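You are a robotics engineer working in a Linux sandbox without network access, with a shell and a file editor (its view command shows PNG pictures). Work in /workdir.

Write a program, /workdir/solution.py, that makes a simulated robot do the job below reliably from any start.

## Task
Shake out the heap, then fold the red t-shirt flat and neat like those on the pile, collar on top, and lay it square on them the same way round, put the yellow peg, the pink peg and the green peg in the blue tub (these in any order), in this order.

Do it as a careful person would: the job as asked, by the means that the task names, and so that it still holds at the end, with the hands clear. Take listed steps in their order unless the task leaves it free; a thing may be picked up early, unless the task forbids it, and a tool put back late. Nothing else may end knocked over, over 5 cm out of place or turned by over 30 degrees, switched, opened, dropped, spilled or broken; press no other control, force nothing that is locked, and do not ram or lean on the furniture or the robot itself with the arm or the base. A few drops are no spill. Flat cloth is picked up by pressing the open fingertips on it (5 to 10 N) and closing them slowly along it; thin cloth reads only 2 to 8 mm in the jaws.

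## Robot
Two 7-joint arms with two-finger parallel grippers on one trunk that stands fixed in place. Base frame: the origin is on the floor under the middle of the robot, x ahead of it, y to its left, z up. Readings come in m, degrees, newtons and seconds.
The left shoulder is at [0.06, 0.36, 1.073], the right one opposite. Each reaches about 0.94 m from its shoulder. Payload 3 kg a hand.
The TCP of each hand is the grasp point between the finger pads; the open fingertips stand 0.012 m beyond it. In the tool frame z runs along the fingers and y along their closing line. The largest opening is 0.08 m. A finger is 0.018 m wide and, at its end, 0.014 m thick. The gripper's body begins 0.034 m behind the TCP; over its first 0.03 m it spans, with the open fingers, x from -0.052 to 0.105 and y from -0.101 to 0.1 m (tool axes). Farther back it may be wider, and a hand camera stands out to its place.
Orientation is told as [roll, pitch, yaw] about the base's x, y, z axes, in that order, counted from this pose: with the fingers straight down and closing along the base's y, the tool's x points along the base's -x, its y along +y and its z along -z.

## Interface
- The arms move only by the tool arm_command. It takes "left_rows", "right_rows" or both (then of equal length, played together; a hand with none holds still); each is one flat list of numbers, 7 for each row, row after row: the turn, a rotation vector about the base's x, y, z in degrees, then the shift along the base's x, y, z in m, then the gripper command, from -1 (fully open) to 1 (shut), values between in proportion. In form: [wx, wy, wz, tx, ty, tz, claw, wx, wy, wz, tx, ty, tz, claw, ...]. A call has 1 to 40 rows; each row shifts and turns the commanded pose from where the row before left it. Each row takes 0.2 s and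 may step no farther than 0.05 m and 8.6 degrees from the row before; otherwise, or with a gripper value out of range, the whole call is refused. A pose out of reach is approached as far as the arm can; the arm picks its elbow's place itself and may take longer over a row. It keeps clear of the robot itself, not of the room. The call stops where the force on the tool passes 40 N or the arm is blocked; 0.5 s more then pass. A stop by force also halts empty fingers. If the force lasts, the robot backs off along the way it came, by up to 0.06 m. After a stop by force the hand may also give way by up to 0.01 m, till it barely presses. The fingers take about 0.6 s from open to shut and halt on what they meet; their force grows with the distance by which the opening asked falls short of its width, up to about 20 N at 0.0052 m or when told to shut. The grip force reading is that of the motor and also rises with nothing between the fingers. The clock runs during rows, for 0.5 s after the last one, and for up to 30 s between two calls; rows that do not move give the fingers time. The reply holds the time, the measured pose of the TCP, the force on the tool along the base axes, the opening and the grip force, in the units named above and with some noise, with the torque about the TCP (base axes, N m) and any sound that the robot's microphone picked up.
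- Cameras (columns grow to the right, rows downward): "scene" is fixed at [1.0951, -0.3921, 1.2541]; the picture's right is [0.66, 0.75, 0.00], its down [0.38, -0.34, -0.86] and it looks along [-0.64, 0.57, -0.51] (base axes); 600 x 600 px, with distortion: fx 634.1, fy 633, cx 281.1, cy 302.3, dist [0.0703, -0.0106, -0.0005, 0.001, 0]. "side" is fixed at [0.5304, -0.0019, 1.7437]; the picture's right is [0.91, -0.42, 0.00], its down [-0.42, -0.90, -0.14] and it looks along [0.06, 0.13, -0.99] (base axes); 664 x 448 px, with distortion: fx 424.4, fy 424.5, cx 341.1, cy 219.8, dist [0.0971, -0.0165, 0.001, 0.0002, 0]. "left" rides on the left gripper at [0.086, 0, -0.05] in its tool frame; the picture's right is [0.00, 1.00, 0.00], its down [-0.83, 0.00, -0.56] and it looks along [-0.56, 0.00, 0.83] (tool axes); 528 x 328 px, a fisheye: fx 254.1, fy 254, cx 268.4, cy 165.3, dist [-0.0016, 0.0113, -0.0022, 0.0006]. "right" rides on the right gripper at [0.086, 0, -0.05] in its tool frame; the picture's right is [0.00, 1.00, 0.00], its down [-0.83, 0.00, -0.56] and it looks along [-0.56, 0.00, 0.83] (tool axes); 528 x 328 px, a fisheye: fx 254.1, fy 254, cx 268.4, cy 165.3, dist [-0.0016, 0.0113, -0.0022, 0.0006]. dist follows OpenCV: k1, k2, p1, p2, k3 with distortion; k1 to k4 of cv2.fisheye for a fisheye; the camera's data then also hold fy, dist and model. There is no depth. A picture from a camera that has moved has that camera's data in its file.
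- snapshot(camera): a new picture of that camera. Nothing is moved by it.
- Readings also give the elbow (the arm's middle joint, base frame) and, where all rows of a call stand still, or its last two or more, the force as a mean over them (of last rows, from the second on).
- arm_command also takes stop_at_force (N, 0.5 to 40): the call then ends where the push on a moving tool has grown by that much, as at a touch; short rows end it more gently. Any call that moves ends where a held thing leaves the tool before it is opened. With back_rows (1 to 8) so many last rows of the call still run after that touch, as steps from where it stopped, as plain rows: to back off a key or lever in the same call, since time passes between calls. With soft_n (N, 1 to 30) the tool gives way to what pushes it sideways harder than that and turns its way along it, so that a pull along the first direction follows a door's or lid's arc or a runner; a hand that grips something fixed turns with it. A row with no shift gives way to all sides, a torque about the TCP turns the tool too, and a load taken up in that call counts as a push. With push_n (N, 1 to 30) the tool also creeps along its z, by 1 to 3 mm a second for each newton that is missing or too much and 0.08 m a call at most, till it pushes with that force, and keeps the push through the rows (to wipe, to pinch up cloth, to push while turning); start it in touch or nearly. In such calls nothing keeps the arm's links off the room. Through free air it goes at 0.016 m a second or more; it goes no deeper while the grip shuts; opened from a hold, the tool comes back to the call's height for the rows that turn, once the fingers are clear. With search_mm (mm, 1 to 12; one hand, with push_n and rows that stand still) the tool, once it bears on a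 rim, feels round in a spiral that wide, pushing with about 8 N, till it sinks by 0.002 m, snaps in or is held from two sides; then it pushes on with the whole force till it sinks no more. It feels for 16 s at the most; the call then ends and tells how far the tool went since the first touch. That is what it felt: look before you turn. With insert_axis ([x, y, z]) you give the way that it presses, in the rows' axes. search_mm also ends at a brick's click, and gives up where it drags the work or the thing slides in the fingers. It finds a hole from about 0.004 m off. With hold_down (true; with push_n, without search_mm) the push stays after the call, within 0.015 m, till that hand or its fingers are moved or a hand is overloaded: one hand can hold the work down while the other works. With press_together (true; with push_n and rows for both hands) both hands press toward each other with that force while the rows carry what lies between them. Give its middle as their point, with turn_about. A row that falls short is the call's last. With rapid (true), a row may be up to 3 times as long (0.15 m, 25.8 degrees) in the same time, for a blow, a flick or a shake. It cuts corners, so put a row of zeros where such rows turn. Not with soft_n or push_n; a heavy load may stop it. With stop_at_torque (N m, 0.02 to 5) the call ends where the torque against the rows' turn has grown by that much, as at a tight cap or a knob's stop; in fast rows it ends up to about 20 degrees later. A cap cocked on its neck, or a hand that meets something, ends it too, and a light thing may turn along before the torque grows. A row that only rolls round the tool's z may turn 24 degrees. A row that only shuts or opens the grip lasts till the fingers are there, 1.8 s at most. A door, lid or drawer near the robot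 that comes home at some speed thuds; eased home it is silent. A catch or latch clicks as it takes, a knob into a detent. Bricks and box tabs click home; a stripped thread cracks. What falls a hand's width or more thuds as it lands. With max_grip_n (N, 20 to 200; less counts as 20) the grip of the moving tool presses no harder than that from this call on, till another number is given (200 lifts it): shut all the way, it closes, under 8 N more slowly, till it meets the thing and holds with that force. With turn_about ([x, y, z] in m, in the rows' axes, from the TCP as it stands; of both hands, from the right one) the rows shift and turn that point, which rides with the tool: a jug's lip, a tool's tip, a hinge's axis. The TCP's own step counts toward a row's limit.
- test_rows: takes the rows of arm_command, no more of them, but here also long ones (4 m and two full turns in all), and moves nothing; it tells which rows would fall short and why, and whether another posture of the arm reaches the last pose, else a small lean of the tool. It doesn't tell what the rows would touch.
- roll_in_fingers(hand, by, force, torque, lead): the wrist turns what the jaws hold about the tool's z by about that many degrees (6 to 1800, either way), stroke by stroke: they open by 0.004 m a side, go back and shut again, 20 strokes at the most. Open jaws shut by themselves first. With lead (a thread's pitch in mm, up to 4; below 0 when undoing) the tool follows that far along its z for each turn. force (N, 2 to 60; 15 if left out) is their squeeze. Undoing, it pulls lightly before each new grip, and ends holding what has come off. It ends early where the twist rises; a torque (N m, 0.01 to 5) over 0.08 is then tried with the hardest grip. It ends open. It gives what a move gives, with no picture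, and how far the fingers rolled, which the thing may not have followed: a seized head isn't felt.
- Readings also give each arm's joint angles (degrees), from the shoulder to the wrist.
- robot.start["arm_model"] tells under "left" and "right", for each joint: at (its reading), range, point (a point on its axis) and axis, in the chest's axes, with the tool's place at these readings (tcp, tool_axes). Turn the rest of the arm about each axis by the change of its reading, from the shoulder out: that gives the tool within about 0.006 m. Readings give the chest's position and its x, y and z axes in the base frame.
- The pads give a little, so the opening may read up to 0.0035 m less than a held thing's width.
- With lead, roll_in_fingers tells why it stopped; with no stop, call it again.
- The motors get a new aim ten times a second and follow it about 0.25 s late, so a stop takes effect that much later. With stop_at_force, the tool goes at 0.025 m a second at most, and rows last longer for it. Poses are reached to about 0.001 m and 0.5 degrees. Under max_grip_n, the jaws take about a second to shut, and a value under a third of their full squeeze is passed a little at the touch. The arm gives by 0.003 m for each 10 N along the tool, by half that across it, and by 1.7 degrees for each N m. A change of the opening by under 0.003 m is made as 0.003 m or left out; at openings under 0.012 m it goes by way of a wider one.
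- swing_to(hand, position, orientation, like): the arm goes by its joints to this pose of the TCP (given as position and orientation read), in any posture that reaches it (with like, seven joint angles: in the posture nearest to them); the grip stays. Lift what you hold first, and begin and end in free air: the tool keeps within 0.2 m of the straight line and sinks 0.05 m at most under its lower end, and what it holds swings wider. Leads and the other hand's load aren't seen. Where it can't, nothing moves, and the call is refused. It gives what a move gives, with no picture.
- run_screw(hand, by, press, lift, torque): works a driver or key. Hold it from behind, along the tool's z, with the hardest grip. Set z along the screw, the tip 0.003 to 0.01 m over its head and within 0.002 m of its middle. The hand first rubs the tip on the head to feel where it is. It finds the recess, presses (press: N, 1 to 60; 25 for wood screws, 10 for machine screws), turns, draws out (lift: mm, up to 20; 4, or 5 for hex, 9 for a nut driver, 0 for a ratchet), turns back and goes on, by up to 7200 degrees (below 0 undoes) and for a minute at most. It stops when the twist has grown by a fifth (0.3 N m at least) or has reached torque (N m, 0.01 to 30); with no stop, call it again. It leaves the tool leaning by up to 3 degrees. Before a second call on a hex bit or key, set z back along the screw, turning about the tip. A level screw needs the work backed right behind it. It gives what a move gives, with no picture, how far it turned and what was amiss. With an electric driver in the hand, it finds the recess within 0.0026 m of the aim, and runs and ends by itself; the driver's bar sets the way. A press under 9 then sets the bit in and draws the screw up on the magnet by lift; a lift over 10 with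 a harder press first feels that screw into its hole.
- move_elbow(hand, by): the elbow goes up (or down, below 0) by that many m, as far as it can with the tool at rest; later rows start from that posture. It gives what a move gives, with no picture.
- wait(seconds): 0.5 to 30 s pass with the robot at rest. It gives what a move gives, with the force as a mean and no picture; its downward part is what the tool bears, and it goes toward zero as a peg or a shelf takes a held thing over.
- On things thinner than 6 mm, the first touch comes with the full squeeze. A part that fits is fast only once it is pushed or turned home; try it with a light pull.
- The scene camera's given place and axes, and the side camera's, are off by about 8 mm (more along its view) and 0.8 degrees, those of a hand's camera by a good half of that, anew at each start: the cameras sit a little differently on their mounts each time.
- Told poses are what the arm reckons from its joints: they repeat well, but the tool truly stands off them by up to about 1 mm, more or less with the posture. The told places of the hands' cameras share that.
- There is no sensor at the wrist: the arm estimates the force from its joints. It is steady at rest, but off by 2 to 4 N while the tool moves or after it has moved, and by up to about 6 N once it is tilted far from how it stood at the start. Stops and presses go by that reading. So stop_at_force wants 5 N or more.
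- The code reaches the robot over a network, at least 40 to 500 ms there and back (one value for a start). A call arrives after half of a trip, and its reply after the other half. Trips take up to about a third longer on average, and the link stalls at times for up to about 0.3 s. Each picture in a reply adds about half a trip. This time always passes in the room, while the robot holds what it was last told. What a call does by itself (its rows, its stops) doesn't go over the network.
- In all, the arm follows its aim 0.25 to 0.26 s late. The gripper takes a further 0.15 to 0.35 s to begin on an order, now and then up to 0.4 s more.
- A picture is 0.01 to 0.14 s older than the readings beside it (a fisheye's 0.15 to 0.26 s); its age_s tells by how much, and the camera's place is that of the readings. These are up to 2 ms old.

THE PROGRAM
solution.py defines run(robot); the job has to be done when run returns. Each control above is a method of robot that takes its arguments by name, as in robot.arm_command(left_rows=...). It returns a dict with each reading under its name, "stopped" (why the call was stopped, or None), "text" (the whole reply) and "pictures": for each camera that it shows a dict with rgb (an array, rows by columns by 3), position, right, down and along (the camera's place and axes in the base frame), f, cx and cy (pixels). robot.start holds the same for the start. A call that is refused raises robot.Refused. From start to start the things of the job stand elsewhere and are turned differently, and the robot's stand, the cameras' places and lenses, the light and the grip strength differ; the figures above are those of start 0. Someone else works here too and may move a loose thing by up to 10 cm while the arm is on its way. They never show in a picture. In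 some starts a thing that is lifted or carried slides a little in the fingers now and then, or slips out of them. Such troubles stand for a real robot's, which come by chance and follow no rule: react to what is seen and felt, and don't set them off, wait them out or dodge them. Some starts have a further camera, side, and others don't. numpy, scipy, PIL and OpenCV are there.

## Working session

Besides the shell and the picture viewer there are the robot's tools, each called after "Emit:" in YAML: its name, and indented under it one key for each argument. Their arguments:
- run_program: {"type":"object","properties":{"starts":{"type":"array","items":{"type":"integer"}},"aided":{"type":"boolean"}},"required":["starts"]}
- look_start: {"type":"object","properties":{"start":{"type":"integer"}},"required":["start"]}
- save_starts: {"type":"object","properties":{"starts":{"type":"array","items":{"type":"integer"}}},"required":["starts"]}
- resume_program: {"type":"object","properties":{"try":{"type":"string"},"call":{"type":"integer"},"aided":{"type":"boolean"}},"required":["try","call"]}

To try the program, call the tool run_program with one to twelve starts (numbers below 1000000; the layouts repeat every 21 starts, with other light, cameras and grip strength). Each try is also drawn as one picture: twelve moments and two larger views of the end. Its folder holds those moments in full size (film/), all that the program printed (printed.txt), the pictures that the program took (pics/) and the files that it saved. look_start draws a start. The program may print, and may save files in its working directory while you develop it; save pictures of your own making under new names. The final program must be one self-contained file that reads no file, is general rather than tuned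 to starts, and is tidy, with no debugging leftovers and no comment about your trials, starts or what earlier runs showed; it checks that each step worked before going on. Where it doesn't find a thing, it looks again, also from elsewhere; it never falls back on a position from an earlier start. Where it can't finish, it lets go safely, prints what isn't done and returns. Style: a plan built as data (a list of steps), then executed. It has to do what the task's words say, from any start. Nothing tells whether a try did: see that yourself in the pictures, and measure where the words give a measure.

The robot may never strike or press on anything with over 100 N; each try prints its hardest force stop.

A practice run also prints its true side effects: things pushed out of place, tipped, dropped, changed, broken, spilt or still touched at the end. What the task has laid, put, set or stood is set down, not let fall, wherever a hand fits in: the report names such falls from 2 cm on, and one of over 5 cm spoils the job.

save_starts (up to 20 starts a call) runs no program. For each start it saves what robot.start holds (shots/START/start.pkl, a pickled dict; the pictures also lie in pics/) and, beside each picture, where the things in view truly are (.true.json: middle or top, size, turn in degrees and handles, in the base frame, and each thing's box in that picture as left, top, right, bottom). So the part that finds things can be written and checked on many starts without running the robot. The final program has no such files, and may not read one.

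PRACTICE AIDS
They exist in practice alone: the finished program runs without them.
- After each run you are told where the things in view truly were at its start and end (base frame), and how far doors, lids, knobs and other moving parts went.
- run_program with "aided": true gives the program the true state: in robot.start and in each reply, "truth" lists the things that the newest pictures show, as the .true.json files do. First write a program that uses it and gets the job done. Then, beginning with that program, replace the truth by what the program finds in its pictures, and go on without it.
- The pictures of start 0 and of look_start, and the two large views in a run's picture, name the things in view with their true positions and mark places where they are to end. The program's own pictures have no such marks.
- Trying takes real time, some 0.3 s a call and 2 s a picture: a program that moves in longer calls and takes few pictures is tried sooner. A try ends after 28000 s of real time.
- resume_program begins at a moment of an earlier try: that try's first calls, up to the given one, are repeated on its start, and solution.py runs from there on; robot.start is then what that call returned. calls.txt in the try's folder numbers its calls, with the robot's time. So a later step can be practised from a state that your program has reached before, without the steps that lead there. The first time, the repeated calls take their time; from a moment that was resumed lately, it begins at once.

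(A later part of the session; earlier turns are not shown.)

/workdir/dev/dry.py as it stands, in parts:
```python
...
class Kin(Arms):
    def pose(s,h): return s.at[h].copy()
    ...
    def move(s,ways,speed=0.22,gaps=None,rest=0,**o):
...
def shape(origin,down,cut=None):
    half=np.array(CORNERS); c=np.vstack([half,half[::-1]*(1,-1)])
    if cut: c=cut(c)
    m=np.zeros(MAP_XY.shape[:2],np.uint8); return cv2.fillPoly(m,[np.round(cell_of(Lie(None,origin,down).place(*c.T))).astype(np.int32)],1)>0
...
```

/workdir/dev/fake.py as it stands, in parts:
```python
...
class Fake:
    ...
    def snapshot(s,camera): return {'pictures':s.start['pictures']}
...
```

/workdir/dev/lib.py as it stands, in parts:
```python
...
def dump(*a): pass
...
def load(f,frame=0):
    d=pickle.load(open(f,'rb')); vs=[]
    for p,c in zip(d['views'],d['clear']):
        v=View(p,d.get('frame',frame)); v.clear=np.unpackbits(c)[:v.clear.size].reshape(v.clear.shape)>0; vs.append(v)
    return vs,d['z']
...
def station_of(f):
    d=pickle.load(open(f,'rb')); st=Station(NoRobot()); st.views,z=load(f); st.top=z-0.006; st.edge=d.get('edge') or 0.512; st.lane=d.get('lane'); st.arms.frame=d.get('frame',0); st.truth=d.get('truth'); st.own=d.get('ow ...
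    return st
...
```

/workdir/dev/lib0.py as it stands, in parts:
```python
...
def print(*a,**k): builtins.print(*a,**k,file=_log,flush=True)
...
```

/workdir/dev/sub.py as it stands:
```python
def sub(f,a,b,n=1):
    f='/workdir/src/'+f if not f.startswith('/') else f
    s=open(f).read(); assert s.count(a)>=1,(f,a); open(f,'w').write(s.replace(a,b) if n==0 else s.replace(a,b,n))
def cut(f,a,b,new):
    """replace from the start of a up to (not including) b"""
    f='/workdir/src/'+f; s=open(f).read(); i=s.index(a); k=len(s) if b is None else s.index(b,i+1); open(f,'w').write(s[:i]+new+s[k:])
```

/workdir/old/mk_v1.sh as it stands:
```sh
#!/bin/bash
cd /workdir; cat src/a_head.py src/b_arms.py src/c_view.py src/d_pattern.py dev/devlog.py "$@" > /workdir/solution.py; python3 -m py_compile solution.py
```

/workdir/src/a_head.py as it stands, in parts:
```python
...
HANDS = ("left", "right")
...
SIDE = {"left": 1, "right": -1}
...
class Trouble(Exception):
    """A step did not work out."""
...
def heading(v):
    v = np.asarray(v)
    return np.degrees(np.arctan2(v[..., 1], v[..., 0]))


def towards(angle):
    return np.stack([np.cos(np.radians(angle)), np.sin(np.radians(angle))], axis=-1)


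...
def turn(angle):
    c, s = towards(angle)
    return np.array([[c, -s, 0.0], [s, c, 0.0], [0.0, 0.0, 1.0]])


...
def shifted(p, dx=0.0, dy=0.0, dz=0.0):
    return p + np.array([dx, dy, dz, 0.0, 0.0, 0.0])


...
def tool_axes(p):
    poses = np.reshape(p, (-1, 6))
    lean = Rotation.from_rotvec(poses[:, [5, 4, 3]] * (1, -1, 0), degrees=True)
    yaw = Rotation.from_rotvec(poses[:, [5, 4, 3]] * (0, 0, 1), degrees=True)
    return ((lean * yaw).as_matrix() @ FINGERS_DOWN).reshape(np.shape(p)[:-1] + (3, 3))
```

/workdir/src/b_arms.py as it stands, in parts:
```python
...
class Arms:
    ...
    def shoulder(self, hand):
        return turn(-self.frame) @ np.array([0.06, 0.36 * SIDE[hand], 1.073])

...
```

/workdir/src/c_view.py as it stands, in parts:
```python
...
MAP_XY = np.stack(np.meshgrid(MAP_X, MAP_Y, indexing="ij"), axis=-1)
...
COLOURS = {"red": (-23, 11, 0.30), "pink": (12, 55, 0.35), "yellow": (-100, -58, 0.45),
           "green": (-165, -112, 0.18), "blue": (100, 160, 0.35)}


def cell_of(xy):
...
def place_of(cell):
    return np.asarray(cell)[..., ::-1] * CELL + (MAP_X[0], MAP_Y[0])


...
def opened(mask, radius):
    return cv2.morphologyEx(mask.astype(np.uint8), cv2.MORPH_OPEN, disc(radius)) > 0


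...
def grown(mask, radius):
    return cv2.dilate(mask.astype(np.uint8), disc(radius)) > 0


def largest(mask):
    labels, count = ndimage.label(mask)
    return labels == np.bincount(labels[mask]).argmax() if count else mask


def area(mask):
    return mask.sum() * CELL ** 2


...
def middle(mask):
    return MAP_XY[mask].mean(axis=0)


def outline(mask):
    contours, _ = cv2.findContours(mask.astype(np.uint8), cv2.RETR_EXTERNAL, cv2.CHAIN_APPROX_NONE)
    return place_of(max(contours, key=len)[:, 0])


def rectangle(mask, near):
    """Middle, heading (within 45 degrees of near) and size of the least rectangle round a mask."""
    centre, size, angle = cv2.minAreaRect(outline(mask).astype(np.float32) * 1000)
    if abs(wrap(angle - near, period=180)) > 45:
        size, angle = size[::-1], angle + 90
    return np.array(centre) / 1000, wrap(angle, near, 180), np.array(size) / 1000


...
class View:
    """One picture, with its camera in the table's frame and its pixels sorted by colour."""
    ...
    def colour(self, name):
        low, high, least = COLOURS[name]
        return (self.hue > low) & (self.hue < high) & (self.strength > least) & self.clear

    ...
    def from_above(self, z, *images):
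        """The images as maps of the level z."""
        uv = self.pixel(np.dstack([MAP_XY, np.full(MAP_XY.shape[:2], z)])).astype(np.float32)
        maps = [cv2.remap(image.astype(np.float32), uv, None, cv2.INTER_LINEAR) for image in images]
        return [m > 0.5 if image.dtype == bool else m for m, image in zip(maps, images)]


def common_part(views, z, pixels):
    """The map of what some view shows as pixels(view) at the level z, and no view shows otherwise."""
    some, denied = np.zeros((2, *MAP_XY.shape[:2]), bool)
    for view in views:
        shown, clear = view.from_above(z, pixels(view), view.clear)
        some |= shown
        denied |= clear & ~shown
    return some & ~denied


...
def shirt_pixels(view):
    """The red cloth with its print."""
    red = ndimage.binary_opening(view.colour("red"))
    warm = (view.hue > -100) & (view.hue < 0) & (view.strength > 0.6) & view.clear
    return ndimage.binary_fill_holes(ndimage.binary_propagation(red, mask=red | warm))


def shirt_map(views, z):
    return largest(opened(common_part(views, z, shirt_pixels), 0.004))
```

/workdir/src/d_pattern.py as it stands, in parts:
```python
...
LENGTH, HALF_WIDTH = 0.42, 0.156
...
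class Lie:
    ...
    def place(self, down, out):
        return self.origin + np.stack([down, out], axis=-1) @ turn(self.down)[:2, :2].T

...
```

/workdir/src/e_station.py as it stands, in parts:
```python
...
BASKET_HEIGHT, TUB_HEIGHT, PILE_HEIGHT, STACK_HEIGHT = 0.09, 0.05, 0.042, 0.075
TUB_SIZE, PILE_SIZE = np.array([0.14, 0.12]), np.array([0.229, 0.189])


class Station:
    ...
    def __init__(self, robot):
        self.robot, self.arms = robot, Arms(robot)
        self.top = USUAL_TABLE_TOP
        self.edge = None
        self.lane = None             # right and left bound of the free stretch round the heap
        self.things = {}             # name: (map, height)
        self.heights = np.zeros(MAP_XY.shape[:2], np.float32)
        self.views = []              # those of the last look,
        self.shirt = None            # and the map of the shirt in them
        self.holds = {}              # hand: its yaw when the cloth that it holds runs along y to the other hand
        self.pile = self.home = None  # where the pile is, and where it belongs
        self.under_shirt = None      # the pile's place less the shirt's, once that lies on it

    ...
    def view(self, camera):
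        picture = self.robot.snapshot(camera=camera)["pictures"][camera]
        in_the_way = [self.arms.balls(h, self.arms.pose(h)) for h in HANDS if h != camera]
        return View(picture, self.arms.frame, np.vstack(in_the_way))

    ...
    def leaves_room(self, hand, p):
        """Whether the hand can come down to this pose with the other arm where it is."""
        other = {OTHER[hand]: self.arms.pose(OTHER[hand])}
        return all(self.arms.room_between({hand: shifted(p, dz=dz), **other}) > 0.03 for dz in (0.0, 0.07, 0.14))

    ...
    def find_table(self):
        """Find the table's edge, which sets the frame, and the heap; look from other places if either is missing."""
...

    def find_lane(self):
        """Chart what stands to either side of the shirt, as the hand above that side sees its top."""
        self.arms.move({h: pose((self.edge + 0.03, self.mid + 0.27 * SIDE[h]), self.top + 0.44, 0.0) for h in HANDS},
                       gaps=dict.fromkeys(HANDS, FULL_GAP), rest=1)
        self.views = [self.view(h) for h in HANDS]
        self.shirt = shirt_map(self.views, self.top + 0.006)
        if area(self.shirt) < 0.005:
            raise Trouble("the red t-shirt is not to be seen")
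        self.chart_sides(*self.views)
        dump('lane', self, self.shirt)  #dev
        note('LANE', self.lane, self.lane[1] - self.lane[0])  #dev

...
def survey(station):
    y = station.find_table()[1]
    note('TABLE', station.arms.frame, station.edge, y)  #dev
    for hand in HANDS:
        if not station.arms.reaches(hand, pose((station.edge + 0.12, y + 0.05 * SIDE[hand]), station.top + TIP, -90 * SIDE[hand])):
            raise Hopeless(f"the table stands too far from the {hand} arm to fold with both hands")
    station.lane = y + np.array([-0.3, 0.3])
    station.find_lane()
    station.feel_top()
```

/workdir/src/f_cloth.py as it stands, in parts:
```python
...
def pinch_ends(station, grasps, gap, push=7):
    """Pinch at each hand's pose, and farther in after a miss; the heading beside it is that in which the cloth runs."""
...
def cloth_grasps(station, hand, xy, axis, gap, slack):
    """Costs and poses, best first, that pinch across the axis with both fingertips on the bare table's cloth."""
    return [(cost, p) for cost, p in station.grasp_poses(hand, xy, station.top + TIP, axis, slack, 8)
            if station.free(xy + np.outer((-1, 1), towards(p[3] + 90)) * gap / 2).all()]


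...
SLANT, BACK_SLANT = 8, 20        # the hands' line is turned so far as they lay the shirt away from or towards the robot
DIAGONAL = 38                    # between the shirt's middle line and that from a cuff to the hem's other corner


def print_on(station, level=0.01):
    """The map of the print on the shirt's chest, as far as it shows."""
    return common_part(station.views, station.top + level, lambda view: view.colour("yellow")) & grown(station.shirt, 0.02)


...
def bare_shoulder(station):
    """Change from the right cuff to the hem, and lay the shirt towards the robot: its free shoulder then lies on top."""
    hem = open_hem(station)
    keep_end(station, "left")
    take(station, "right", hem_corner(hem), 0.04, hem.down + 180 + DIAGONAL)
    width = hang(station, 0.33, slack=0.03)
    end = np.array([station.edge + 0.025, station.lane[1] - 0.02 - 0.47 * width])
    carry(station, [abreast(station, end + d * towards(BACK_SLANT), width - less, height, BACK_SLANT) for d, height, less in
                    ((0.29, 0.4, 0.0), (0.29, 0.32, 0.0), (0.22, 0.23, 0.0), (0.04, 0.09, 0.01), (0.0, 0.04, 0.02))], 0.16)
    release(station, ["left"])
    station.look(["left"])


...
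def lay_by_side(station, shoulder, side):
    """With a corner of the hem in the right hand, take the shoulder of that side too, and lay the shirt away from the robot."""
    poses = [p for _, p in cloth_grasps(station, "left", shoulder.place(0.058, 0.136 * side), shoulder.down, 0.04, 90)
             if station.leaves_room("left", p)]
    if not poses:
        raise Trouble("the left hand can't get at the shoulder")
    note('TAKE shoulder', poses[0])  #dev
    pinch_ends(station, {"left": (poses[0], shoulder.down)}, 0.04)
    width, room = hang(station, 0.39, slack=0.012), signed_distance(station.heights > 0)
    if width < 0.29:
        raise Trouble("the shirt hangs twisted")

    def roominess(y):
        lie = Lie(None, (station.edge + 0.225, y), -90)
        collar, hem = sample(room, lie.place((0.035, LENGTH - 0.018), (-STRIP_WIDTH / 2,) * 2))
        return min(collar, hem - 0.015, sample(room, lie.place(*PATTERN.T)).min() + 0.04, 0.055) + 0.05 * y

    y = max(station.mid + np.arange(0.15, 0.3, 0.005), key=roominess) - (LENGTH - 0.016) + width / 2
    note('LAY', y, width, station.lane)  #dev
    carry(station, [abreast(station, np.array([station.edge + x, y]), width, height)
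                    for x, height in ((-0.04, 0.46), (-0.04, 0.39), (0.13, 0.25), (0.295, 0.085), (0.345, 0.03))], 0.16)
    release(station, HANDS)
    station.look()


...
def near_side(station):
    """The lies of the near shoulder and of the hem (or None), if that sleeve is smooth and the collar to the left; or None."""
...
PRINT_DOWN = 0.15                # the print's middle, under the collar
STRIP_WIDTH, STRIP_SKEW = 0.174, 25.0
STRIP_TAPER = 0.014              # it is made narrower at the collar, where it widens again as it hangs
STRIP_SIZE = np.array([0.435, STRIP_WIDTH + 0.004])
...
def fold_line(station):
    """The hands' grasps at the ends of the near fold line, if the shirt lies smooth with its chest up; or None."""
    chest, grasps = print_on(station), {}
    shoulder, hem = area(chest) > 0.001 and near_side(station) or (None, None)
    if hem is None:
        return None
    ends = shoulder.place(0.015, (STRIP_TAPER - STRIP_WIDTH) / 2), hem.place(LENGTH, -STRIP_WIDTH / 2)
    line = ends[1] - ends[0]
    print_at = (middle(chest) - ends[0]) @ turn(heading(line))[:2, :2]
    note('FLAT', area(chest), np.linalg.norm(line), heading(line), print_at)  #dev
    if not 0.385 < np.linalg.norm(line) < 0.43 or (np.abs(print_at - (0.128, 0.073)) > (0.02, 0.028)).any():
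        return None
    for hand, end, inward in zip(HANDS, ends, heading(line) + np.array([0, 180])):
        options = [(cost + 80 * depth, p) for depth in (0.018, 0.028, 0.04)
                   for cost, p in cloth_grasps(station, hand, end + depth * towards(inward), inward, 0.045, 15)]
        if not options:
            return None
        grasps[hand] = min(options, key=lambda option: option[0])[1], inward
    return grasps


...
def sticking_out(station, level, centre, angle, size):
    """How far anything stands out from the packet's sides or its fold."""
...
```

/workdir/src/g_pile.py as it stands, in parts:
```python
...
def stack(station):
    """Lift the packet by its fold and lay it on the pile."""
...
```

```bash
cd /workdir; grep -h TROUBLE runs/048_start*/log.txt; cat > dev/t_cal.py <<'E'
exec(open('/workdir/dev/lib.py').read())
import sys
MOUNT_SPREAD = np.array([0.005] * 3 + [0.008] * 3)
def remounted(picture, error):
    axes = np.column_stack([picture[k] for k in ("right", "down", "along")])
    turned = axes @ Rotation.from_rotvec(error[3:]).as_matrix()
    return {**picture, "position": picture["position"] + axes @ error[:3], **dict(zip(("right", "down", "along"), turned.T))}
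def detail(view,z):
    grey, clear = view.from_above(z, np.log(view.rgb[..., 1] + 8), view.clear)
    d = cv2.GaussianBlur(grey, (0, 0), 1.0) - cv2.GaussianBlur(grey, (0, 0), 6)
    return np.clip(128 + 250 * d, 0, 255).astype(np.uint8), ~grown(~clear, 0.03)
def matches(views,z,edge):
    maps=[detail(v,z) for v in views]; out=[]
    for (i,(a,ca)),(k,(b,cb)) in itertools.combinations(enumerate(maps),2):
        near=np.linalg.norm(MAP_XY-views[0].position[:2],axis=2)<0.62
        c=cv2.goodFeaturesToTrack(a,80,0.05,8,mask=(ca&cb&near&(MAP_XY[...,0]>edge+0.03)).astype(np.uint8),blockSize=9)
        if c is None: continue
        f,ok,err=cv2.calcOpticalFlowPyrLK(a,b,c,None,winSize=(25,25),maxLevel=2)
        ok=ok.ravel()>0
        out.append((views[i],place_of(c[ok,0]),views[k],place_of(f[ok,0])))
    return out
def truly(view,xy,z,e):
    rays=Rotation.from_rotvec(e[3:]).apply((np.insert(xy,2,z,axis=1)-view.position)@view.axes)@view.axes.T
    o=view.position+view.axes@e[:3]
    return o[:2]+rays[:,:2]*(z-o[2])/rays[:,2:]
def solve(ms,z):
    def res(k):
        e=k*MOUNT_SPREAD
        return np.concatenate([k,*((truly(a,p,z,e)-truly(b,q,z,e)).ravel()/0.002 for a,p,b,q in ms)])
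    r=optimize.least_squares(res,np.zeros(6),loss='cauchy')
    r=optimize.least_squares(res,r.x,loss='cauchy')
    return r.x*MOUNT_SPREAD,2*np.median(np.abs(res(np.zeros(6))[6:])),2*np.median(np.abs(r.fun[6:])),len(r.fun)//2
def job(d):
    out=[]
    fs=sorted(glob.glob(d+'/v*_cal.pkl')); sts=[station_of(f) for f in fs]; st=sts[0]; z=0.74+0.03
    for k,h in enumerate(HANDS):
        for name,sel in (('all',range(7)),('yaws',(0,1,4,5,6)),('4',(1,2,3,5)),('4b',(0,2,3,6)),('2',(1,5))):
            e,a,b,n=solve(matches([sts[i].views[k] for i in sel],z,st.edge),z)
            out.append('%s %s %-5s t %s r %s  before %.1f after %.1f n %d'%(d[-2:],h[0],name,np.round(e[:3]*1000,1),np.round(np.degrees(e[3:]),2),a,b,n))
            pickle.dump(e,open(f'/tmp/cal_{d[-2:]}_{h}_{name}.pkl','wb'))
    return out
if __name__=='__main__':
    from multiprocessing import Pool
    with Pool(2) as p:
        for o in p.map(job,sorted(glob.glob('/workdir/runs/048_start*'))): print('\n'.join(o))
E
time python3 dev/t_cal.py
```

```text
46 l all   t [ 1.1  4.4 -8.7] r [-0.03  0.14  0.24]  before 3.1 after 0.5 n 536
46 l yaws  t [  0.8 -26.9  38.7] r [ 0.04 -0.22  0.79]  before 2.7 after 0.5 n 303
46 l 4     t [ 0.9  4.7 -8.6] r [0.02 0.13 0.23]  before 3.5 after 0.4 n 123
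46 l 4b    t [ 0.8  4.8 -8.8] r [0.01 0.18 0.25]  before 5.4 after 0.5 n 141
46 l 2     t [ 0.8 -0.9 -0.3] r [0.01 0.21 0.13]  before 3.3 after 0.3 n 27
46 r all   t [ 2.1  7.4 -3.8] r [-0.38  0.26  0.01]  before 4.7 after 0.6 n 420
46 r yaws  t [  -0.5 -126.6  190. ] r [-0.45  0.46  0.17]  before 4.8 after 0.5 n 207
46 r 4     t [ 2.6  8.3 -3.8] r [-0.3  0.2  0. ]  before 3.6 after 0.6 n 118
46 r 4b    t [ 1.2  6.7 -3.6] r [-0.45  0.33  0.03]  before 8.3 after 0.8 n 113
46 r 2     t [1.4 4.7 2.4] r [-0.25  0.21  0.13]  before 6.0 after 0.4 n 22
52 l all   t [ 0.3  0.6 -6.2] r [-0.34  0.37  0.82]  before 4.7 after 0.5 n 543
52 l yaws  t [-0.1 -5.4  3. ] r [-0.33  0.35  0.88]  before 5.6 after 0.6 n 291
52 l 4     t [-0.8 -0.1 -6.5] r [-0.38  0.44  0.8 ]  before 5.1 after 0.6 n 144
52 l 4b    t [ 1.1  0.9 -6.1] r [-0.33  0.31  0.81]  before 6.9 after 0.5 n 127
52 l 2     t [-2.1 -2.6 -0.9] r [-0.24  1.01  0.13]  before 8.5 after 0.5 n 29
52 r all   t [-2.3 -2.  -3.1] r [-0.42  0.16 -0.64]  before 3.4 after 0.7 n 368
52 r yaws  t [ -2.8 -73.5 103.3] r [-0.48 -0.09 -0.02]  before 4.2 after 0.6 n 180
52 r 4     t [-0.8 -1.2 -2.8] r [-0.32  0.01 -0.64]  before 3.3 after 0.6 n 117
52 r 4b    t [-2.6 -1.6 -2.9] r [-0.36  0.2  -0.64]  before 4.5 after 0.9 n 100
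52 r 2     t [-1.5 -1.7 -0.8] r [-0.23 -0.27 -0.15]  before 5.2 after 0.5 n 23
63 l all   t [ 1.2 -5.3 -3.3] r [-0.14  0.16 -0.25]  before 2.8 after 0.4 n 570
63 l yaws  t [  0.8 -72.8  99.4] r [-0.14  0.26 -0.38]  before 2.9 after 0.5 n 335
63 l 4     t [ 1.3 -6.7 -3.4] r [-0.27  0.14 -0.23]  before 3.1 after 0.4 n 151
63 l 4b    t [ 1.8 -5.4 -3.4] r [-0.16  0.12 -0.27]  before 4.5 after 0.4 n 126
63 l 2     t [ 1.6 -9.  -0.8] r [-0.33 -0.03 -0.02]  before 4.3 after 0.4 n 40
63 r all   t [ 1.7  4.2 -1.2] r [-0.04 -0.11 -0.1 ]  before 2.0 after 0.5 n 519
63 r yaws  t [   0.1 -103.2  156.1] r [ 0.04 -0.13  0.1 ]  before 2.1 after 0.5 n 313
63 r 4     t [ 1.8  5.4 -1.3] r [ 0.06 -0.16 -0.11]  before 2.0 after 0.5 n 124
63 r 4b    t [ 1.1  3.8 -1.1] r [-0.09 -0.06 -0.08]  before 3.4 after 0.6 n 119
63 r 2     t [0.9 3.2 2.4] r [ 0.08 -0.12 -0.08]  before 2.7 after 0.5 n 36
66 l all   t [ 0.8  7.  11.2] r [-0.09  0.03 -0.14]  before 6.5 after 0.7 n 507
66 l yaws  t [  -0.5 -253.1  373.7] r [ 0.08 -0.02 -0.02]  before 9.2 after 1.2 n 281
66 l 4     t [ 1.   5.4 11. ] r [-0.25  0.02 -0.12]  before 5.4 after 0.6 n 126
66 l 4b    t [ 1.4  6.1 11. ] r [-0.2  -0.03 -0.18]  before 11.9 after 0.7 n 126
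66 l 2     t [ 0.6 13.   1.8] r [-0.13 -0.02 -0.01]  before 10.5 after 0.5 n 28
66 r all   t [-0.9  2.1  2.6] r [-0.24 -0.14  0.36]  before 3.1 after 0.6 n 559
66 r yaws  t [   1.8 -251.3  369.3] r [ -0.04 -18.87   0.06]  before 3.3 after 0.9 n 339
66 r 4     t [-0.9  3.1  2.4] r [-0.15 -0.15  0.35]  before 3.4 after 0.6 n 132
66 r 4b    t [-1.   2.4  2.7] r [-0.2  -0.12  0.34]  before 4.6 after 0.6 n 128
66 r 2     t [-0.1  2.9  2.8] r [-0.13  0.03  0.02]  before 4.1 after 0.5 n 35
69 l all   t [4.  7.8 3.6] r [ 0.15 -0.19 -0.22]  before 3.5 after 0.6 n 456
69 l yaws  t [ 3.7 -3.7 21.4] r [ 0.26 -0.07 -0.36]  before 4.6 after 0.6 n 248
69 l 4     t [4.3 6.6 3.9] r [-0.02 -0.18 -0.17]  before 3.2 after 0.5 n 116
69 l 4b    t [4.3 6.4 3.1] r [-0.02 -0.21 -0.27]  before 5.4 after 0.6 n 116
69 l 2     t [4.  5.2 2.9] r [-0.22 -0.21 -0.12]  before 5.6 after 0.6 n 24
69 r all   t [-0.6  3.3 -0. ] r [-0.08 -0.03  0.39]  before 2.2 after 0.5 n 455
69 r yaws  t [ -1.4 -38.1  60.3] r [-0.08  0.08  0.35]  before 2.2 after 0.5 n 292
69 r 4     t [ 0.2  4.1 -0.1] r [ 0.   -0.12  0.38]  before 2.4 after 0.4 n 113
69 r 4b    t [-1.   3.5  0.1] r [-0.05  0.03  0.38]  before 3.0 after 0.5 n 89
69 r 2     t [0.4 2.6 2.4] r [0.01 0.09 0.05]  before 2.9 after 0.4 n 37
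70 l all   t [-0.8 -2.6 -0.1] r [ 0.39 -0.2   0.12]  before 3.2 after 0.6 n 502
70 l yaws  t [  -0.1 -130.1  188.5] r [ 0.28 -0.09 -0.11]  before 3.5 after 0.6 n 285
70 l 4     t [-0.8 -4.  -0.4] r [ 0.24 -0.21  0.13]  before 2.4 after 0.6 n 133
70 l 4b    t [-1.1 -1.9  0.1] r [ 0.49 -0.18  0.12]  before 4.9 after 0.7 n 115
70 l 2     t [-0.9 -3.5 -0.9] r [ 0.24 -0.05 -0.07]  before 5.1 after 0.5 n 35
70 r all   t [ 4.3 -2.2 -8.1] r [ 0.53 -0.02 -0.06]  before 6.0 after 0.7 n 658
70 r yaws  t [  4.  -77.1 105.9] r [ 0.55  0.28 -0.72]  before 6.7 after 0.7 n 350
70 r 4     t [ 5.2 -1.9 -7.9] r [ 0.55 -0.1  -0.07]  before 5.3 after 0.6 n 183
70 r 4b    t [ 4.  -2.5 -7.9] r [ 0.51  0.03 -0.06]  before 8.5 after 0.9 n 151
70 r 2     t [ 4.6 -5.8 -1.1] r [ 0.6  -0.08 -0.05]  before 9.6 after 0.4 n 35
73 l all   t [ 3.8  5.2 -4.6] r [ 0.38  0.71 -0.2 ]  before 5.3 after 0.5 n 564
73 l yaws  t [3.2 0.4 2.9] r [0.41 0.41 0.32]  before 5.9 after 0.4 n 303
73 l 4     t [ 4.1  4.9 -4.5] r [ 0.32  0.68 -0.19]  before 5.2 after 0.5 n 147
73 l 4b    t [ 4.2  5.6 -4.5] r [ 0.43  0.67 -0.19]  before 7.7 after 0.5 n 138
73 l 2     t [3.3 0.8 1. ] r [0.28 0.5  0.18]  before 7.9 after 0.5 n 31
73 r all   t [ 7.4 -1.2 12.4] r [ 0.18  0.02 -0.13]  before 4.8 after 0.9 n 499
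73 r yaws  t [   0.3 -251.8  371.8] r [ 0.02  0.06 -0.03]  before 4.4 after 0.9 n 210
73 r 4     t [ 7.6 -1.5 12.2] r [ 0.17 -0.03 -0.15]  before 5.1 after 1.2 n 201
73 r 4b    t [ 6.3 -1.5 12.5] r [ 0.12  0.11 -0.1 ]  before 8.3 after 1.3 n 137
73 r 2     t [5.5 3.3 2.4] r [-0.08  0.07  0.05]  before 4.2 after 0.4 n 27
78 l all   t [1.  0.1 5.5] r [-0.86  0.01  0.13]  before 5.4 after 0.5 n 621
78 l yaws  t [  0.  -37.2  60.5] r [-0.78 -2.25  3.51]  before 6.8 after 0.6 n 357
78 l 4     t [ 1.  -0.   5.4] r [-0.86  0.02  0.14]  before 5.0 after 0.5 n 148
78 l 4b    t [1.8 0.2 5.6] r [-0.84 -0.06  0.14]  before 9.3 after 0.5 n 160
78 l 2     t [0.2 3.7 3.1] r [-0.63  0.14  0.11]  before 7.9 after 0.4 n 36
78 r all   t [ 3.2  6.8 -7.2] r [ 0.06  0.03 -0.55]  before 2.2 after 0.6 n 393
78 r yaws  t [   0.1 -252.7  371.5] r [0.04 0.02 0.03]  before 1.0 after 0.9 n 182
78 r 4     t [ 3.9  6.4 -6.9] r [ 0.   -0.04 -0.55]  before 4.1 after 0.8 n 119
78 r 4b    t [ 3.5  6.4 -7.2] r [ 0.03  0.02 -0.53]  before 4.9 after 1.0 n 120
78 r 2     t [0.5 0.8 0.9] r [-0.09 -0.09 -0.06]  before 1.9 after 0.6 n 19
real	0m16.868s
user	0m26.794s
sys	0m4.932s
```

```bash
cd /workdir && cat > dev/t_mis2.py <<'E'
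exec(open('/workdir/dev/t_cal.py').read().split("def job")[0])
def job(n):
    out=[]; d=glob.glob(f'/workdir/runs/04[57]_start{n}')[0]
    for f in sorted(glob.glob(d+'/v*_look.pkl')):
        st=station_of(f)
        if len(st.views)!=2: continue
        z=st.top+0.005; line='%s %s'%(n,f.split('/')[-1][:3])
        for name in (None,'4b','4','all'):
            vs=[]
            for h,v in zip(HANDS,st.views):
                w=View(remounted(v.picture,pickle.load(open(f'/tmp/cal_{n}_{h}_{name}.pkl','rb'))) if name else v.picture,st.arms.frame); w.clear=v.clear; vs.append(w)
            ms=[largest(opened(v.from_above(z,shirt_pixels(v))[0],0.004)) for v in vs]
            if min(map(area,ms))<0.1: break
            ps=[v.from_above(z,v.colour('yellow'))[0]&m for v,m in zip(vs,ms)]
            if min(map(area,ps))<0.002: break
            o=[outline(m) for m in ms]
            line+=' | %+3.0f %+3.0f %+3.0f %+3.0f'%tuple(1000*np.array([o[0][:,1].max()-o[1][:,1].max(),o[0][:,1].min()-o[1][:,1].min(),o[0][:,0].min()-o[1][:,0].min(),o[0][:,0].max()-o[1][:,0].max()]))
            line+=' P %+3.0f %+3.0f'%tuple(1000*(middle(ps[0])-middle(ps[1])))
        else: out.append(line)
        if len(out)>=2: break
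    return out
from multiprocessing import Pool
with Pool(2) as p:
    for o in p.map(job,[78,73,70,66,63,69,46,52]): print('\n'.join(o))
E
python3 dev/t_mis2.py
```

```text
78 v10 |  +8  +8 -12  -2 P  -3 +16 | -14  -8  -2  +0 P  +1  -2 | -14  -8  -2  -2 P  +0  -3 | -14  -8  -2  -2 P  +0  -3
78 v15 | +12 +14  -8  +2 P  -4 +15 | -12  -2  +0  +0 P  -0  -4 | -12  -4  +0  +0 P  -0  -4 | -12  -4  +0  -2 P  -0  -4
73 v12 |  -6  -2 -14 -26 P -20  -2 |  +4 -10  -2  +0 P  +0  +2 |  +6  -8  +0  +0 P  +0  +2 |  +6  -8  -2  +0 P  +1  +2
73 v21 |  -8  +4 -16 -26 P -24  -7 |  +4  +2  -4  +0 P  -3  -2 |  +2  +0  -4  +0 P  -3  -2 |  +4  +0  -4  +0 P  -3  -2
70 v09 | -14 -22  -4  +4 P  -0 -15 |  +2  -2  -2  +0 P  +1  +0 |  +2  -2  -2  +0 P  +1  +0 |  +2  -2  -2  +0 P  +1  +0
66 v13 | +22  -6  -4  +4 P  +1 +17 |  +4 -18  -4  -2 P  -2  +0 |  +4 -18  -2  -2 P  -2  +1 |  +4 -18  -4  -2 P  -2  +0
63 v08 |  +6 -12  -4  -2 P  -4  +3 |  +2 -10  +0  +0 P  -2  +2 |  +2 -10  +0  +0 P  -3  +2 |  +2 -10  +0  +0 P  -2  +2
69 v08 | +16  +0  -8  +0 P  -3 +16 |  +2  -8  -6  +0 P  -2  +5 |  +2  -8  -6  -2 P  -2  +4 |  +2  -8  -6  +0 P  -2  +4
69 v10 | +10  +6  -6  -2 P  -1 +14 |  -2  -6  -4  +0 P  -0  +2 |  -2  -6  -4  -2 P  -0  +2 |  -2  -4  -4  -2 P  -1  +2
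46 v09 | +20  +6 -12 -10 P  -9 +19 |  +0 -12  -6  -2 P  -2  +1 |  +0 -10  -6  -4 P  -2  +1 |  +0 -12  -6  -4 P  -2  +1
46 v25 | +24  +2 -12 -10 P -11 +20 |  +6 -20  -4  -2 P  -3  +2 |  +6 -18  -4  -4 P  -4  +2 |  +6 -20  -4  -4 P  -3  +2
52 v09 | +18  +4 -10 -12 P -10 +12 |  +8  -2  -4  -4 P  -4  +4 |  +8  +0  -8  -4 P  -6  +5 |  +8  +0  -6  -4 P  -5  +4
```

```bash
cd /workdir && python3 - <<'E'
exec(open('dev/sub.py').read())
sub('c_view.py','''def common_part(views, z, pixels):''','''def remounted(picture, error):
    """The picture with its camera shifted by error[:3] and turned by error[3:], both in the camera's axes."""
    names = "right", "down", "along"
    axes = np.column_stack([picture[k] for k in names])
    turned = axes @ Rotation.from_rotvec(error[3:]).as_matrix()
    return {**picture, "position": picture["position"] + axes @ error[:3], **dict(zip(names, turned.T))}


def same_corners(views, z, region):
    """The places at the level z where each of two views from one spot shows the same corners in this region."""
    details = []
    for view in views:
        grey, clear = view.from_above(z, np.log(view.rgb[..., 1] + 8), view.clear)
        detail = cv2.GaussianBlur(grey, (0, 0), 1.0) - cv2.GaussianBlur(grey, (0, 0), 6.0)
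        details.append(np.clip(128 + 250 * detail, 0, 255).astype(np.uint8))
        region = region & ~grown(~clear, 0.03)
    corners = cv2.goodFeaturesToTrack(details[0], 80, 0.05, 8, mask=region.astype(np.uint8), blockSize=9)
    if corners is None:
        return np.zeros((2, 0, 2))
    tracked, found, _ = cv2.calcOpticalFlowPyrLK(*details, corners, None, winSize=(25, 25), maxLevel=2)
    return place_of(np.stack([corners, tracked])[:, found.ravel() > 0, 0])


def mount_error(views, z, region):
    """The error of a hand camera's mount that makes its views from one spot agree, or None if none does."""
    pairs = [(pair, same_corners(pair, z, region)) for pair in itertools.combinations(views, 2)]

    def truly(view, places, error):
        turned = view.axes @ Rotation.from_rotvec(error[3:]).as_matrix() @ view.axes.T
        rays, origin = (np.insert(places, 2, z, axis=1) - view.position) @ turned.T, view.position + view.axes @ error[:3]
        return origin[:2] + rays[:, :2] * (z - origin[2]) / rays[:, 2:]

    def misses(size):
        error = size * MOUNT_SPREAD
        apart = np.vstack([truly(a, p, error) - truly(b, q, error) for (a, b), (p, q) in pairs]).ravel() / 0.002
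        return np.append(size, np.sign(apart) * np.sqrt(np.log1p(apart ** 2)))

    fit = optimize.least_squares(misses, np.zeros(6))
    note('MOUNT', fit.x * MOUNT_SPREAD * 1000, len(fit.fun), np.median(np.abs(fit.fun)))  #dev
    return fit.x * MOUNT_SPREAD if len(fit.fun) > 80 and np.median(np.abs(fit.fun)) < 0.8 else None


def common_part(views, z, pixels):''')
sub('c_view.py','''           "green": (-165, -112, 0.18), "blue": (100, 160, 0.35)}
''','''           "green": (-165, -112, 0.18), "blue": (100, 160, 0.35)}
MOUNT_SPREAD = np.repeat([0.005, 0.008], 3)      # how far a hand camera sits off its told place, in m and radians
''')
sub('e_station.py','''TUB_SIZE, PILE_SIZE = np.array([0.14, 0.12]), np.array([0.229, 0.189])
''','''TUB_SIZE, PILE_SIZE = np.array([0.14, 0.12]), np.array([0.229, 0.189])
CAMERA_IN_TOOL = np.array([0.086, 0.0, -0.05])
''')
sub('e_station.py','''        self.edge = None
''','''        self.edge = None
        self.mounts = {}             # hand: the error of its camera's mount
''')
sub('e_station.py','''        picture = self.robot.snapshot(camera=camera)["pictures"][camera]
''','''        picture = remounted(self.robot.snapshot(camera=camera)["pictures"][camera], self.mounts.get(camera, np.zeros(6)))
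''')
sub('e_station.py','''    def find_lane(self):''','''    def calibrate(self, y):
        """Turn each hand about its camera, beside the heap at y, to learn how that camera sits on its mount."""
        self.mounts, views = {}, {h: [] for h in HANDS}
        for turned, roll in ((-10, 0), (45, 28), (45, -28), (100, 0)):
            poses = {}
            for hand in HANDS:
                yaw = -turned * SIDE[hand]
                p = pose((self.edge, y + 0.4 * SIDE[hand]), self.top + 0.48, yaw, roll * towards(yaw + 90 * SIDE[hand]))
                poses[hand] = shifted(p, *-tool_axes(p) @ CAMERA_IN_TOOL)
            self.arms.move(poses, rest=1)
            for hand in HANDS:
                views[hand].append(self.view(hand))
        for hand in HANDS:
            near = np.linalg.norm(MAP_XY - views[hand][0].position[:2], axis=2) < 0.62
            error = mount_error(views[hand], self.top + 0.03, near & (MAP_XY[..., 0] > self.edge + 0.03))
            if error is None:
                print(f"The {hand} camera is taken to sit as told: its views did not match.")
            else:
                self.mounts[hand] = error

    def find_lane(self):''')
sub('e_station.py','''    station.lane = y + np.array([-0.3, 0.3])
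''','''    station.calibrate(y)
    station.lane = station.find_table()[1] + np.array([-0.3, 0.3])
''')
E
cat > dev/t_cal2.py <<'E'
exec(open('/workdir/dev/lib.py').read())
def note(*a): print(*a)
for d in sorted(glob.glob('/workdir/runs/048_start*')):
    sts=[station_of(f) for f in sorted(glob.glob(d+'/v*_cal.pkl'))]; st=sts[0]
    for k,h in enumerate(HANDS):
        vs=[sts[i].views[k] for i in (0,2,3,6)]; t=time.time()
        near = np.linalg.norm(MAP_XY - vs[0].position[:2], axis=2) < 0.62
        e=mount_error(vs,0.77,near&(MAP_XY[...,0]>st.edge+0.03))
        print('   ',d[-2:],h,(e-pickle.load(open(f'/tmp/cal_{d[-2:]}_{h}_all.pkl','rb')))*1000,round(time.time()-t,2))
print(mount_error(vs,0.77,near&False))
E
python3 dev/t_cal2.py
cat > dev/t_bias.py <<'E'
exec(open('/workdir/dev/lib.py').read())
def fix(f,n,on=True):
    st=station_of(f)
    if on:
        vs=[]
        for h,v in zip(HANDS,st.views):
            w=View(remounted(v.picture,pickle.load(open(f'/tmp/cal_{n}_{h}_all.pkl','rb'))),st.arms.frame); w.clear=v.clear; vs.append(w)
        st.views=vs
    st.shirt=shirt_map(st.views,st.top+0.006); return st
def height(st):
    z=st.top+0.01
    ps=[middle(v.from_above(z,v.colour('yellow'))[0]&grown(st.shirt,0.03)) for v in st.views]
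    k=[(p-v.position[:2])/(v.position[2]-z) for p,v in zip(ps,st.views)]
    return round(0.01+(ps[0]-ps[1])[1]/(k[0]-k[1])[1],4)
def job(n):
    out=[]; d=glob.glob(f'/workdir/runs/04[57]_start{n}')[0]; L=open(d+'/log.txt').read().split('\n')
    f=lambda l: d+'/'+l.split()[1]+'.pkl'
    for i,l in enumerate(L):
        if l.startswith('FOLD'):
            before=[x for x in L[:i] if x.startswith('DUMP')][-1]; after=[x for x in L[i:] if x.startswith('DUMP')][:2]
            ends=[]
            for on in (False,True):
                st=fix(f(before),n,on); sh,hem=near_side(st)
                ends.append(np.array([sh.place(0.015, (STRIP_TAPER - STRIP_WIDTH) / 2), hem.place(LENGTH, -STRIP_WIDTH / 2)]))
            line=ends[1][1]-ends[1][0]; pa=(middle(print_on(st,0.004))-ends[1][0])@turn(heading(line))[:2,:2]
            s=f'{n} raw-true ends {np.round(1000*(ends[0]-ends[1]).ravel())} line {np.linalg.norm(line):.3f} print_at {pa} area {area(print_on(st,0.004)):.4f} h {height(st)}'
            for a,lev,about,pr in zip(after,(0.01,0.018),(65,0),(STRIP_SIZE[0]/2-PRINT_DOWN,-0.02)):
                if 'look' not in a: continue
                for on in (False,True):
                    st=fix(f(a),n,on); sh=shirt_map(st.views,st.top+lev); c,an,size=rectangle(sh,about); ch=print_on(st,lev)
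                    if not ch.any(): continue
                    off=(middle(ch)-c)@turn(an)[:2,:2]-(pr,0)
                    s+=f'\n      {lev} {on} c {c} size {size} fill {area(sh)/size.prod():.2f} off {off} out {sticking_out(st,lev,c,an,size):.3f}'+(f' h {height(st)}' if on else '')
            out.append(s)
    return out
from multiprocessing import Pool
with Pool(2) as p:
    for o in p.map(job,[73,70,66,63,69,46,52]): print('\n'.join(o))
E
python3 dev/t_bias.py
```

```text
MOUNT [ 0.779  4.768 -8.754  0.137  3.066  4.354] 282 0.25264754415445384
    46 left [-0.282  0.389 -0.045  0.678  0.67   0.15 ] 0.52
MOUNT [ 1.246  6.577 -3.589 -7.977  5.623  0.562] 226 0.396729688101589
    46 right [-0.812 -0.857  0.24  -1.322  1.07   0.341] 0.51
MOUNT [ 1.15   0.931 -6.064 -5.715  5.379 14.136] 254 0.23580523591812758
    52 left [ 0.898  0.299  0.16   0.3   -1.058 -0.123] 0.42
MOUNT [ -2.541  -1.563  -2.914  -6.232   3.33  -11.139] 200 0.4224816930400085
    52 right [-0.248  0.46   0.206  1.133  0.519 -0.022] 0.43
MOUNT [ 1.759 -5.292 -3.371 -2.712  2.064 -4.694] 252 0.2038770430043836
    63 left [ 0.537 -0.015 -0.093 -0.247 -0.749 -0.403] 0.44
MOUNT [ 1.127  3.755 -1.048 -1.569 -1.081 -1.404] 238 0.26973709195997214
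    63 right [-0.562 -0.471  0.197 -0.788  0.863  0.331] 0.42
MOUNT [ 1.466  5.988 10.921 -3.739 -0.493 -3.13 ] 252 0.3473983107182849
    66 left [ 0.651 -1.012 -0.327 -2.143 -0.959 -0.609] 0.51
MOUNT [-0.962  2.436  2.687 -3.465 -2.14   5.905] 256 0.3161797087796071
    66 right [-0.106  0.369  0.136  0.708  0.233 -0.375] 0.43
MOUNT [ 4.24   6.294  3.084 -0.534 -3.544 -4.693] 232 0.2754928123215614
    69 left [ 0.203 -1.535 -0.511 -3.194 -0.284 -0.907] 0.34
MOUNT [-1.048  3.442  0.054 -0.913  0.5    6.541] 178 0.23617347911233882
    69 right [-0.45   0.107  0.089  0.397  0.943 -0.24 ] 0.34
MOUNT [-1.064 -2.018  0.072  8.339 -3.152  2.134] 230 0.3419675414395691
    70 left [-0.228  0.631  0.19   1.51   0.27   0.124] 0.36
MOUNT [ 3.944 -2.6   -7.895  8.79   0.503 -1.001] 302 0.4260127302602701
    70 right [-0.388 -0.426  0.162 -0.462  0.823 -0.014] 0.35
MOUNT [ 4.331  5.407 -4.536  7.114 11.516 -3.364] 276 0.2241600858070505
    73 left [ 0.503  0.18   0.069  0.548 -0.917  0.119] 0.36
MOUNT [ 6.205 -1.538 12.367  2.052  2.04  -1.694] 274 0.5804504683523435
    73 right [-1.193 -0.352 -0.03  -1.129  1.741  0.57 ] 0.36
MOUNT [  1.735   0.329   5.607 -14.455  -1.015   2.424] 320 0.2675326919151121
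    78 left [ 0.695  0.249  0.155  0.525 -1.128  0.087] 0.35
MOUNT [ 3.428  6.235 -7.199  0.381  0.349 -9.261] 240 0.45857659620808044
    78 right [ 0.192 -0.525 -0.03  -0.685 -0.214  0.363] 0.35
MOUNT [0. 0. 0. 0. 0. 0.] 6 0.0
None
73 raw-true ends [-7.  2.  5.  2.] line 0.415 print_at [0.124 0.073] area 0.0037 h 0.0037
      0.01 False c [ 0.658 -0.003] size [0.427 0.149] fill 0.93 off [0.009 0.001] out 0.004
      0.01 True c [ 0.664 -0.001] size [0.437 0.162] fill 0.91 off [ 0.003 -0.   ] out 0.003 h 0.0209
      0.018 False c [ 0.659 -0.004] size [0.143 0.419] fill 0.93 off [0.019 0.077] out 0.005
      0.018 True c [ 0.664 -0.002] size [0.157 0.43 ] fill 0.90 off [0.021 0.071] out 0.004 h 0.0221
73 raw-true ends [-8.  3.  5.  2.] line 0.401 print_at [0.124 0.08 ] area 0.0035 h 0.0065
      0.01 False c [0.679 0.003] size [0.435 0.164] fill 0.94 off [ 0.01  -0.001] out 0.004
      0.01 True c [0.683 0.002] size [0.436 0.179] fill 0.94 off [ 0.008 -0.003] out 0.003 h 0.0138
      0.018 False c [ 0.655 -0.11 ] size [0.221 0.198] fill 0.90 off [-0.    -0.008] out 0.007
      0.018 True c [ 0.657 -0.109] size [0.232 0.196] fill 0.91 off [ 0.001 -0.011] out 0.011 h 0.0216
70 raw-true ends [ 7. -2.  5.  9.] line 0.400 print_at [0.13  0.087] area 0.0036 h 0.005
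      0.01 False c [ 0.703 -0.043] size [0.431 0.175] fill 0.89 off [0.002 0.004] out 0.008
      0.01 True c [ 0.696 -0.048] size [0.437 0.178] fill 0.90 off [0.008 0.001] out 0.007 h 0.0156
      0.018 False c [ 0.67  -0.121] size [0.232 0.191] fill 0.85 off [-0.008 -0.018] out 0.014
      0.018 True c [ 0.664 -0.127] size [0.226 0.195] fill 0.88 off [-0.006 -0.009] out 0.007 h 0.0273
66 raw-true ends [-1. -6.  1.  7.] line 0.419 print_at [0.126 0.076] area 0.0033 h 0.0044
      0.01 False c [ 0.678 -0.069] size [0.437 0.16 ] fill 0.90 off [ 0.011 -0.002] out 0.004
      0.01 True c [ 0.679 -0.068] size [0.441 0.167] fill 0.90 off [ 0.007 -0.004] out 0.007 h 0.0189
      0.018 False c [ 0.648 -0.15 ] size [0.225 0.173] fill 0.90 off [-0.003 -0.   ] out 0.008
      0.018 True c [ 0.651 -0.149] size [0.227 0.178] fill 0.93 off [-0.005 -0.005] out 0.004 h 0.0296
63 raw-true ends [-1. -7. -0. -4.] line 0.400 print_at [0.13  0.079] area 0.0034 h 0.0037
      0.01 False c [ 0.7   -0.117] size [0.432 0.177] fill 0.92 off [ 0.005 -0.003] out 0.005
      0.01 True c [ 0.704 -0.113] size [0.433 0.182] fill 0.91 off [0.004 0.001] out 0.006 h 0.012
      0.018 False c [ 0.656 -0.207] size [0.235 0.196] fill 0.91 off [ 0.002 -0.01 ] out 0.004
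      0.018 True c [ 0.656 -0.203] size [0.236 0.198] fill 0.91 off [ 0.003 -0.009] out 0.006 h 0.0259
69 raw-true ends [-1. -4.  0.  7.] line 0.416 print_at [0.13  0.071] area 0.0036 h 0.0034
      0.01 False c [ 0.679 -0.092] size [0.434 0.167] fill 0.92 off [0.005 0.011] out 0.002
      0.01 True c [ 0.681 -0.092] size [0.439 0.176] fill 0.92 off [0.002 0.015] out 0.003 h 0.0156
      0.018 False c [ 0.652 -0.167] size [0.228 0.182] fill 0.91 off [-0.005  0.009] out 0.004
      0.018 True c [ 0.654 -0.168] size [0.232 0.196] fill 0.90 off [-0.005  0.015] out 0.006 h 0.0231
46 raw-true ends [  4. -19.   7.   8.] line 0.417 print_at [0.132 0.07 ] area 0.0029 h 0.004
      0.01 False c [ 0.69  -0.079] size [0.423 0.159] fill 0.90 off [0.007 0.013] out 0.003
      0.01 True c [ 0.691 -0.07 ] size [0.446 0.177] fill 0.90 off [0.    0.017] out 0.003 h 0.0176
      0.018 False c [ 0.669 -0.171] size [0.238 0.198] fill 0.85 off [-0.003  0.019] out 0.016
      0.018 True c [ 0.668 -0.163] size [0.248 0.21 ] fill 0.86 off [-0.004  0.018] out 0.014 h 0.0263
46 raw-true ends [  3. -19.   8.   9.] line 0.415 print_at [0.128 0.067] area 0.0026 h 0.0028
      0.01 False c [ 0.678 -0.073] size [0.414 0.157] fill 0.87 off [0.011 0.001] out 0.013
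      0.01 True c [ 0.677 -0.066] size [0.433 0.173] fill 0.89 off [0.011 0.004] out 0.013 h 0.0211
      0.018 False c [ 0.665 -0.168] size [0.238 0.168] fill 0.91 off [0.009 0.002] out 0.004
      0.018 True c [ 0.663 -0.164] size [0.246 0.188] fill 0.90 off [0.009 0.004] out 0.008 h 0.0258
52 raw-true ends [ 1. -6. -3.  9.] line 0.411 print_at [0.124 0.07 ] area 0.0028 h 0.0013
      0.01 False c [0.679 0.005] size [0.425 0.166] fill 0.91 off [0.01  0.005] out 0.004
      0.01 True c [0.683 0.006] size [0.432 0.172] fill 0.93 off [0.009 0.009] out 0.003 h 0.0168
      0.018 False c [ 0.659 -0.116] size [0.231 0.186] fill 0.93 off [0.005 0.007] out 0.005
      0.018 True c [ 0.663 -0.118] size [0.235 0.198] fill 0.90 off [0.003 0.008] out 0.011 h 0.0268
```

```bash
cd /workdir && python3 - <<'E'
exec(open('dev/sub.py').read())
sub('f_cloth.py','def print_on(station, level=0.01):','def print_on(station, level=0.004):')
sub('f_cloth.py','for depth in (0.018, 0.028, 0.04)','for depth in (0.02, 0.03, 0.04)')
sub('f_cloth.py','''    end = np.array([station.edge + 0.025, station.lane[1] - 0.02 - 0.47 * width])
''','''    left = max(station.lane[1] - 0.02, station.arms.shoulder("left")[1] - 0.255)
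    end = np.array([station.edge + 0.025, left - 0.47 * width])
''')
sub('f_cloth.py','''    poses = [p for _, p in cloth_grasps(station, "left", shoulder.place(0.058, 0.136 * side), shoulder.down, 0.04, 90)
             if station.leaves_room("left", p)]
    if not poses:
        raise Trouble("the left hand can't get at the shoulder")
    note('TAKE shoulder', poses[0])  #dev
    pinch_ends(station, {"left": (poses[0], shoulder.down)}, 0.04)
''','''    grasp = next((p for down, out in SHOULDER_LINE
                  for _, p in cloth_grasps(station, "left", shoulder.place(down, out * side), shoulder.down, 0.04, 90)
                  if station.leaves_room("left", p)), None)
    if grasp is None:
        raise Trouble("the left hand can't get at the shoulder")
    note('TAKE shoulder', grasp)  #dev
    pinch_ends(station, {"left": (grasp, shoulder.down)}, 0.04)
''')
sub('f_cloth.py','''DIAGONAL = 38 ''','''SHOULDER_LINE = ((0.06, 0.136), (0.052, 0.118), (0.044, 0.1))    # where a shoulder may be pinched, best first
DIAGONAL = 38 ''')
E
ls runs/047_start67 | grep -v '^v[0-9]' ; grep '^PILE\|^SLIDE\|^EDGES\|^STACKED' runs/047_start67/log.txt | cut -c1-160
python3 - <<'E'
import cv2,numpy as np,glob
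ims=[]
for n in (67,65,68,70):
    fs=sorted(glob.glob(f'/workdir/runs/047_start{n}/v*_end.jpg'))
    im=cv2.imread(fs[-1]); ims.append(im)
    print(n,im.shape)
cv2.imwrite('/workdir/dev/m.jpg',np.hstack([cv2.resize(i[150:550,0:400],(500,500),interpolation=cv2.INTER_CUBIC) for i in ims]))
E
```

```text
calls.txt
film
film.png
log.txt
pics
printed.txt
solution.py
PILE [0.888 0.257 0.   ] None None
PILE [  0.769   0.07  -21.318] None None
STACKED [  0.769   0.07  -21.318] None None
EDGES [-0.005 -0.005 -0.002  0.002]
PILE [  0.769   0.069 -20.233] None None
SLIDE left 90 [   0.714   -0.022    0.758 -110.233    7.608   20.643] [   0.821    0.192    0.758 -110.545    7.721   20.601] goal [  0.876   0.283 -20.545]
PILE [  0.882   0.282 -18.787] None None
SLIDE left -90 [   0.835    0.409    0.759 -108.787   -1.405  -22.76 ] [  0.803   0.375   0.759 -95.529   3.852 -22.476] goal [ 0.878  0.263 -5.529]
PILE [ 0.881  0.268 -9.73 ] None None
67 (600, 600, 3)
65 (600, 600, 3)
68 (600, 600, 3)
70 (600, 600, 3)
```

```bash
cd /workdir && python3 - <<'E'
import cv2,numpy as np,glob
ims=[]
for n in (67,65,68,70,64,66,69,71,73):
    im=cv2.imread(f'/workdir/runs/047_start{n}/film.png'); print(im.shape)
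    break
H,W=im.shape[:2]
cv2.imwrite('/workdir/dev/m.jpg',im[H//2:])
E
```

```text
(1000, 1280, 3)
```

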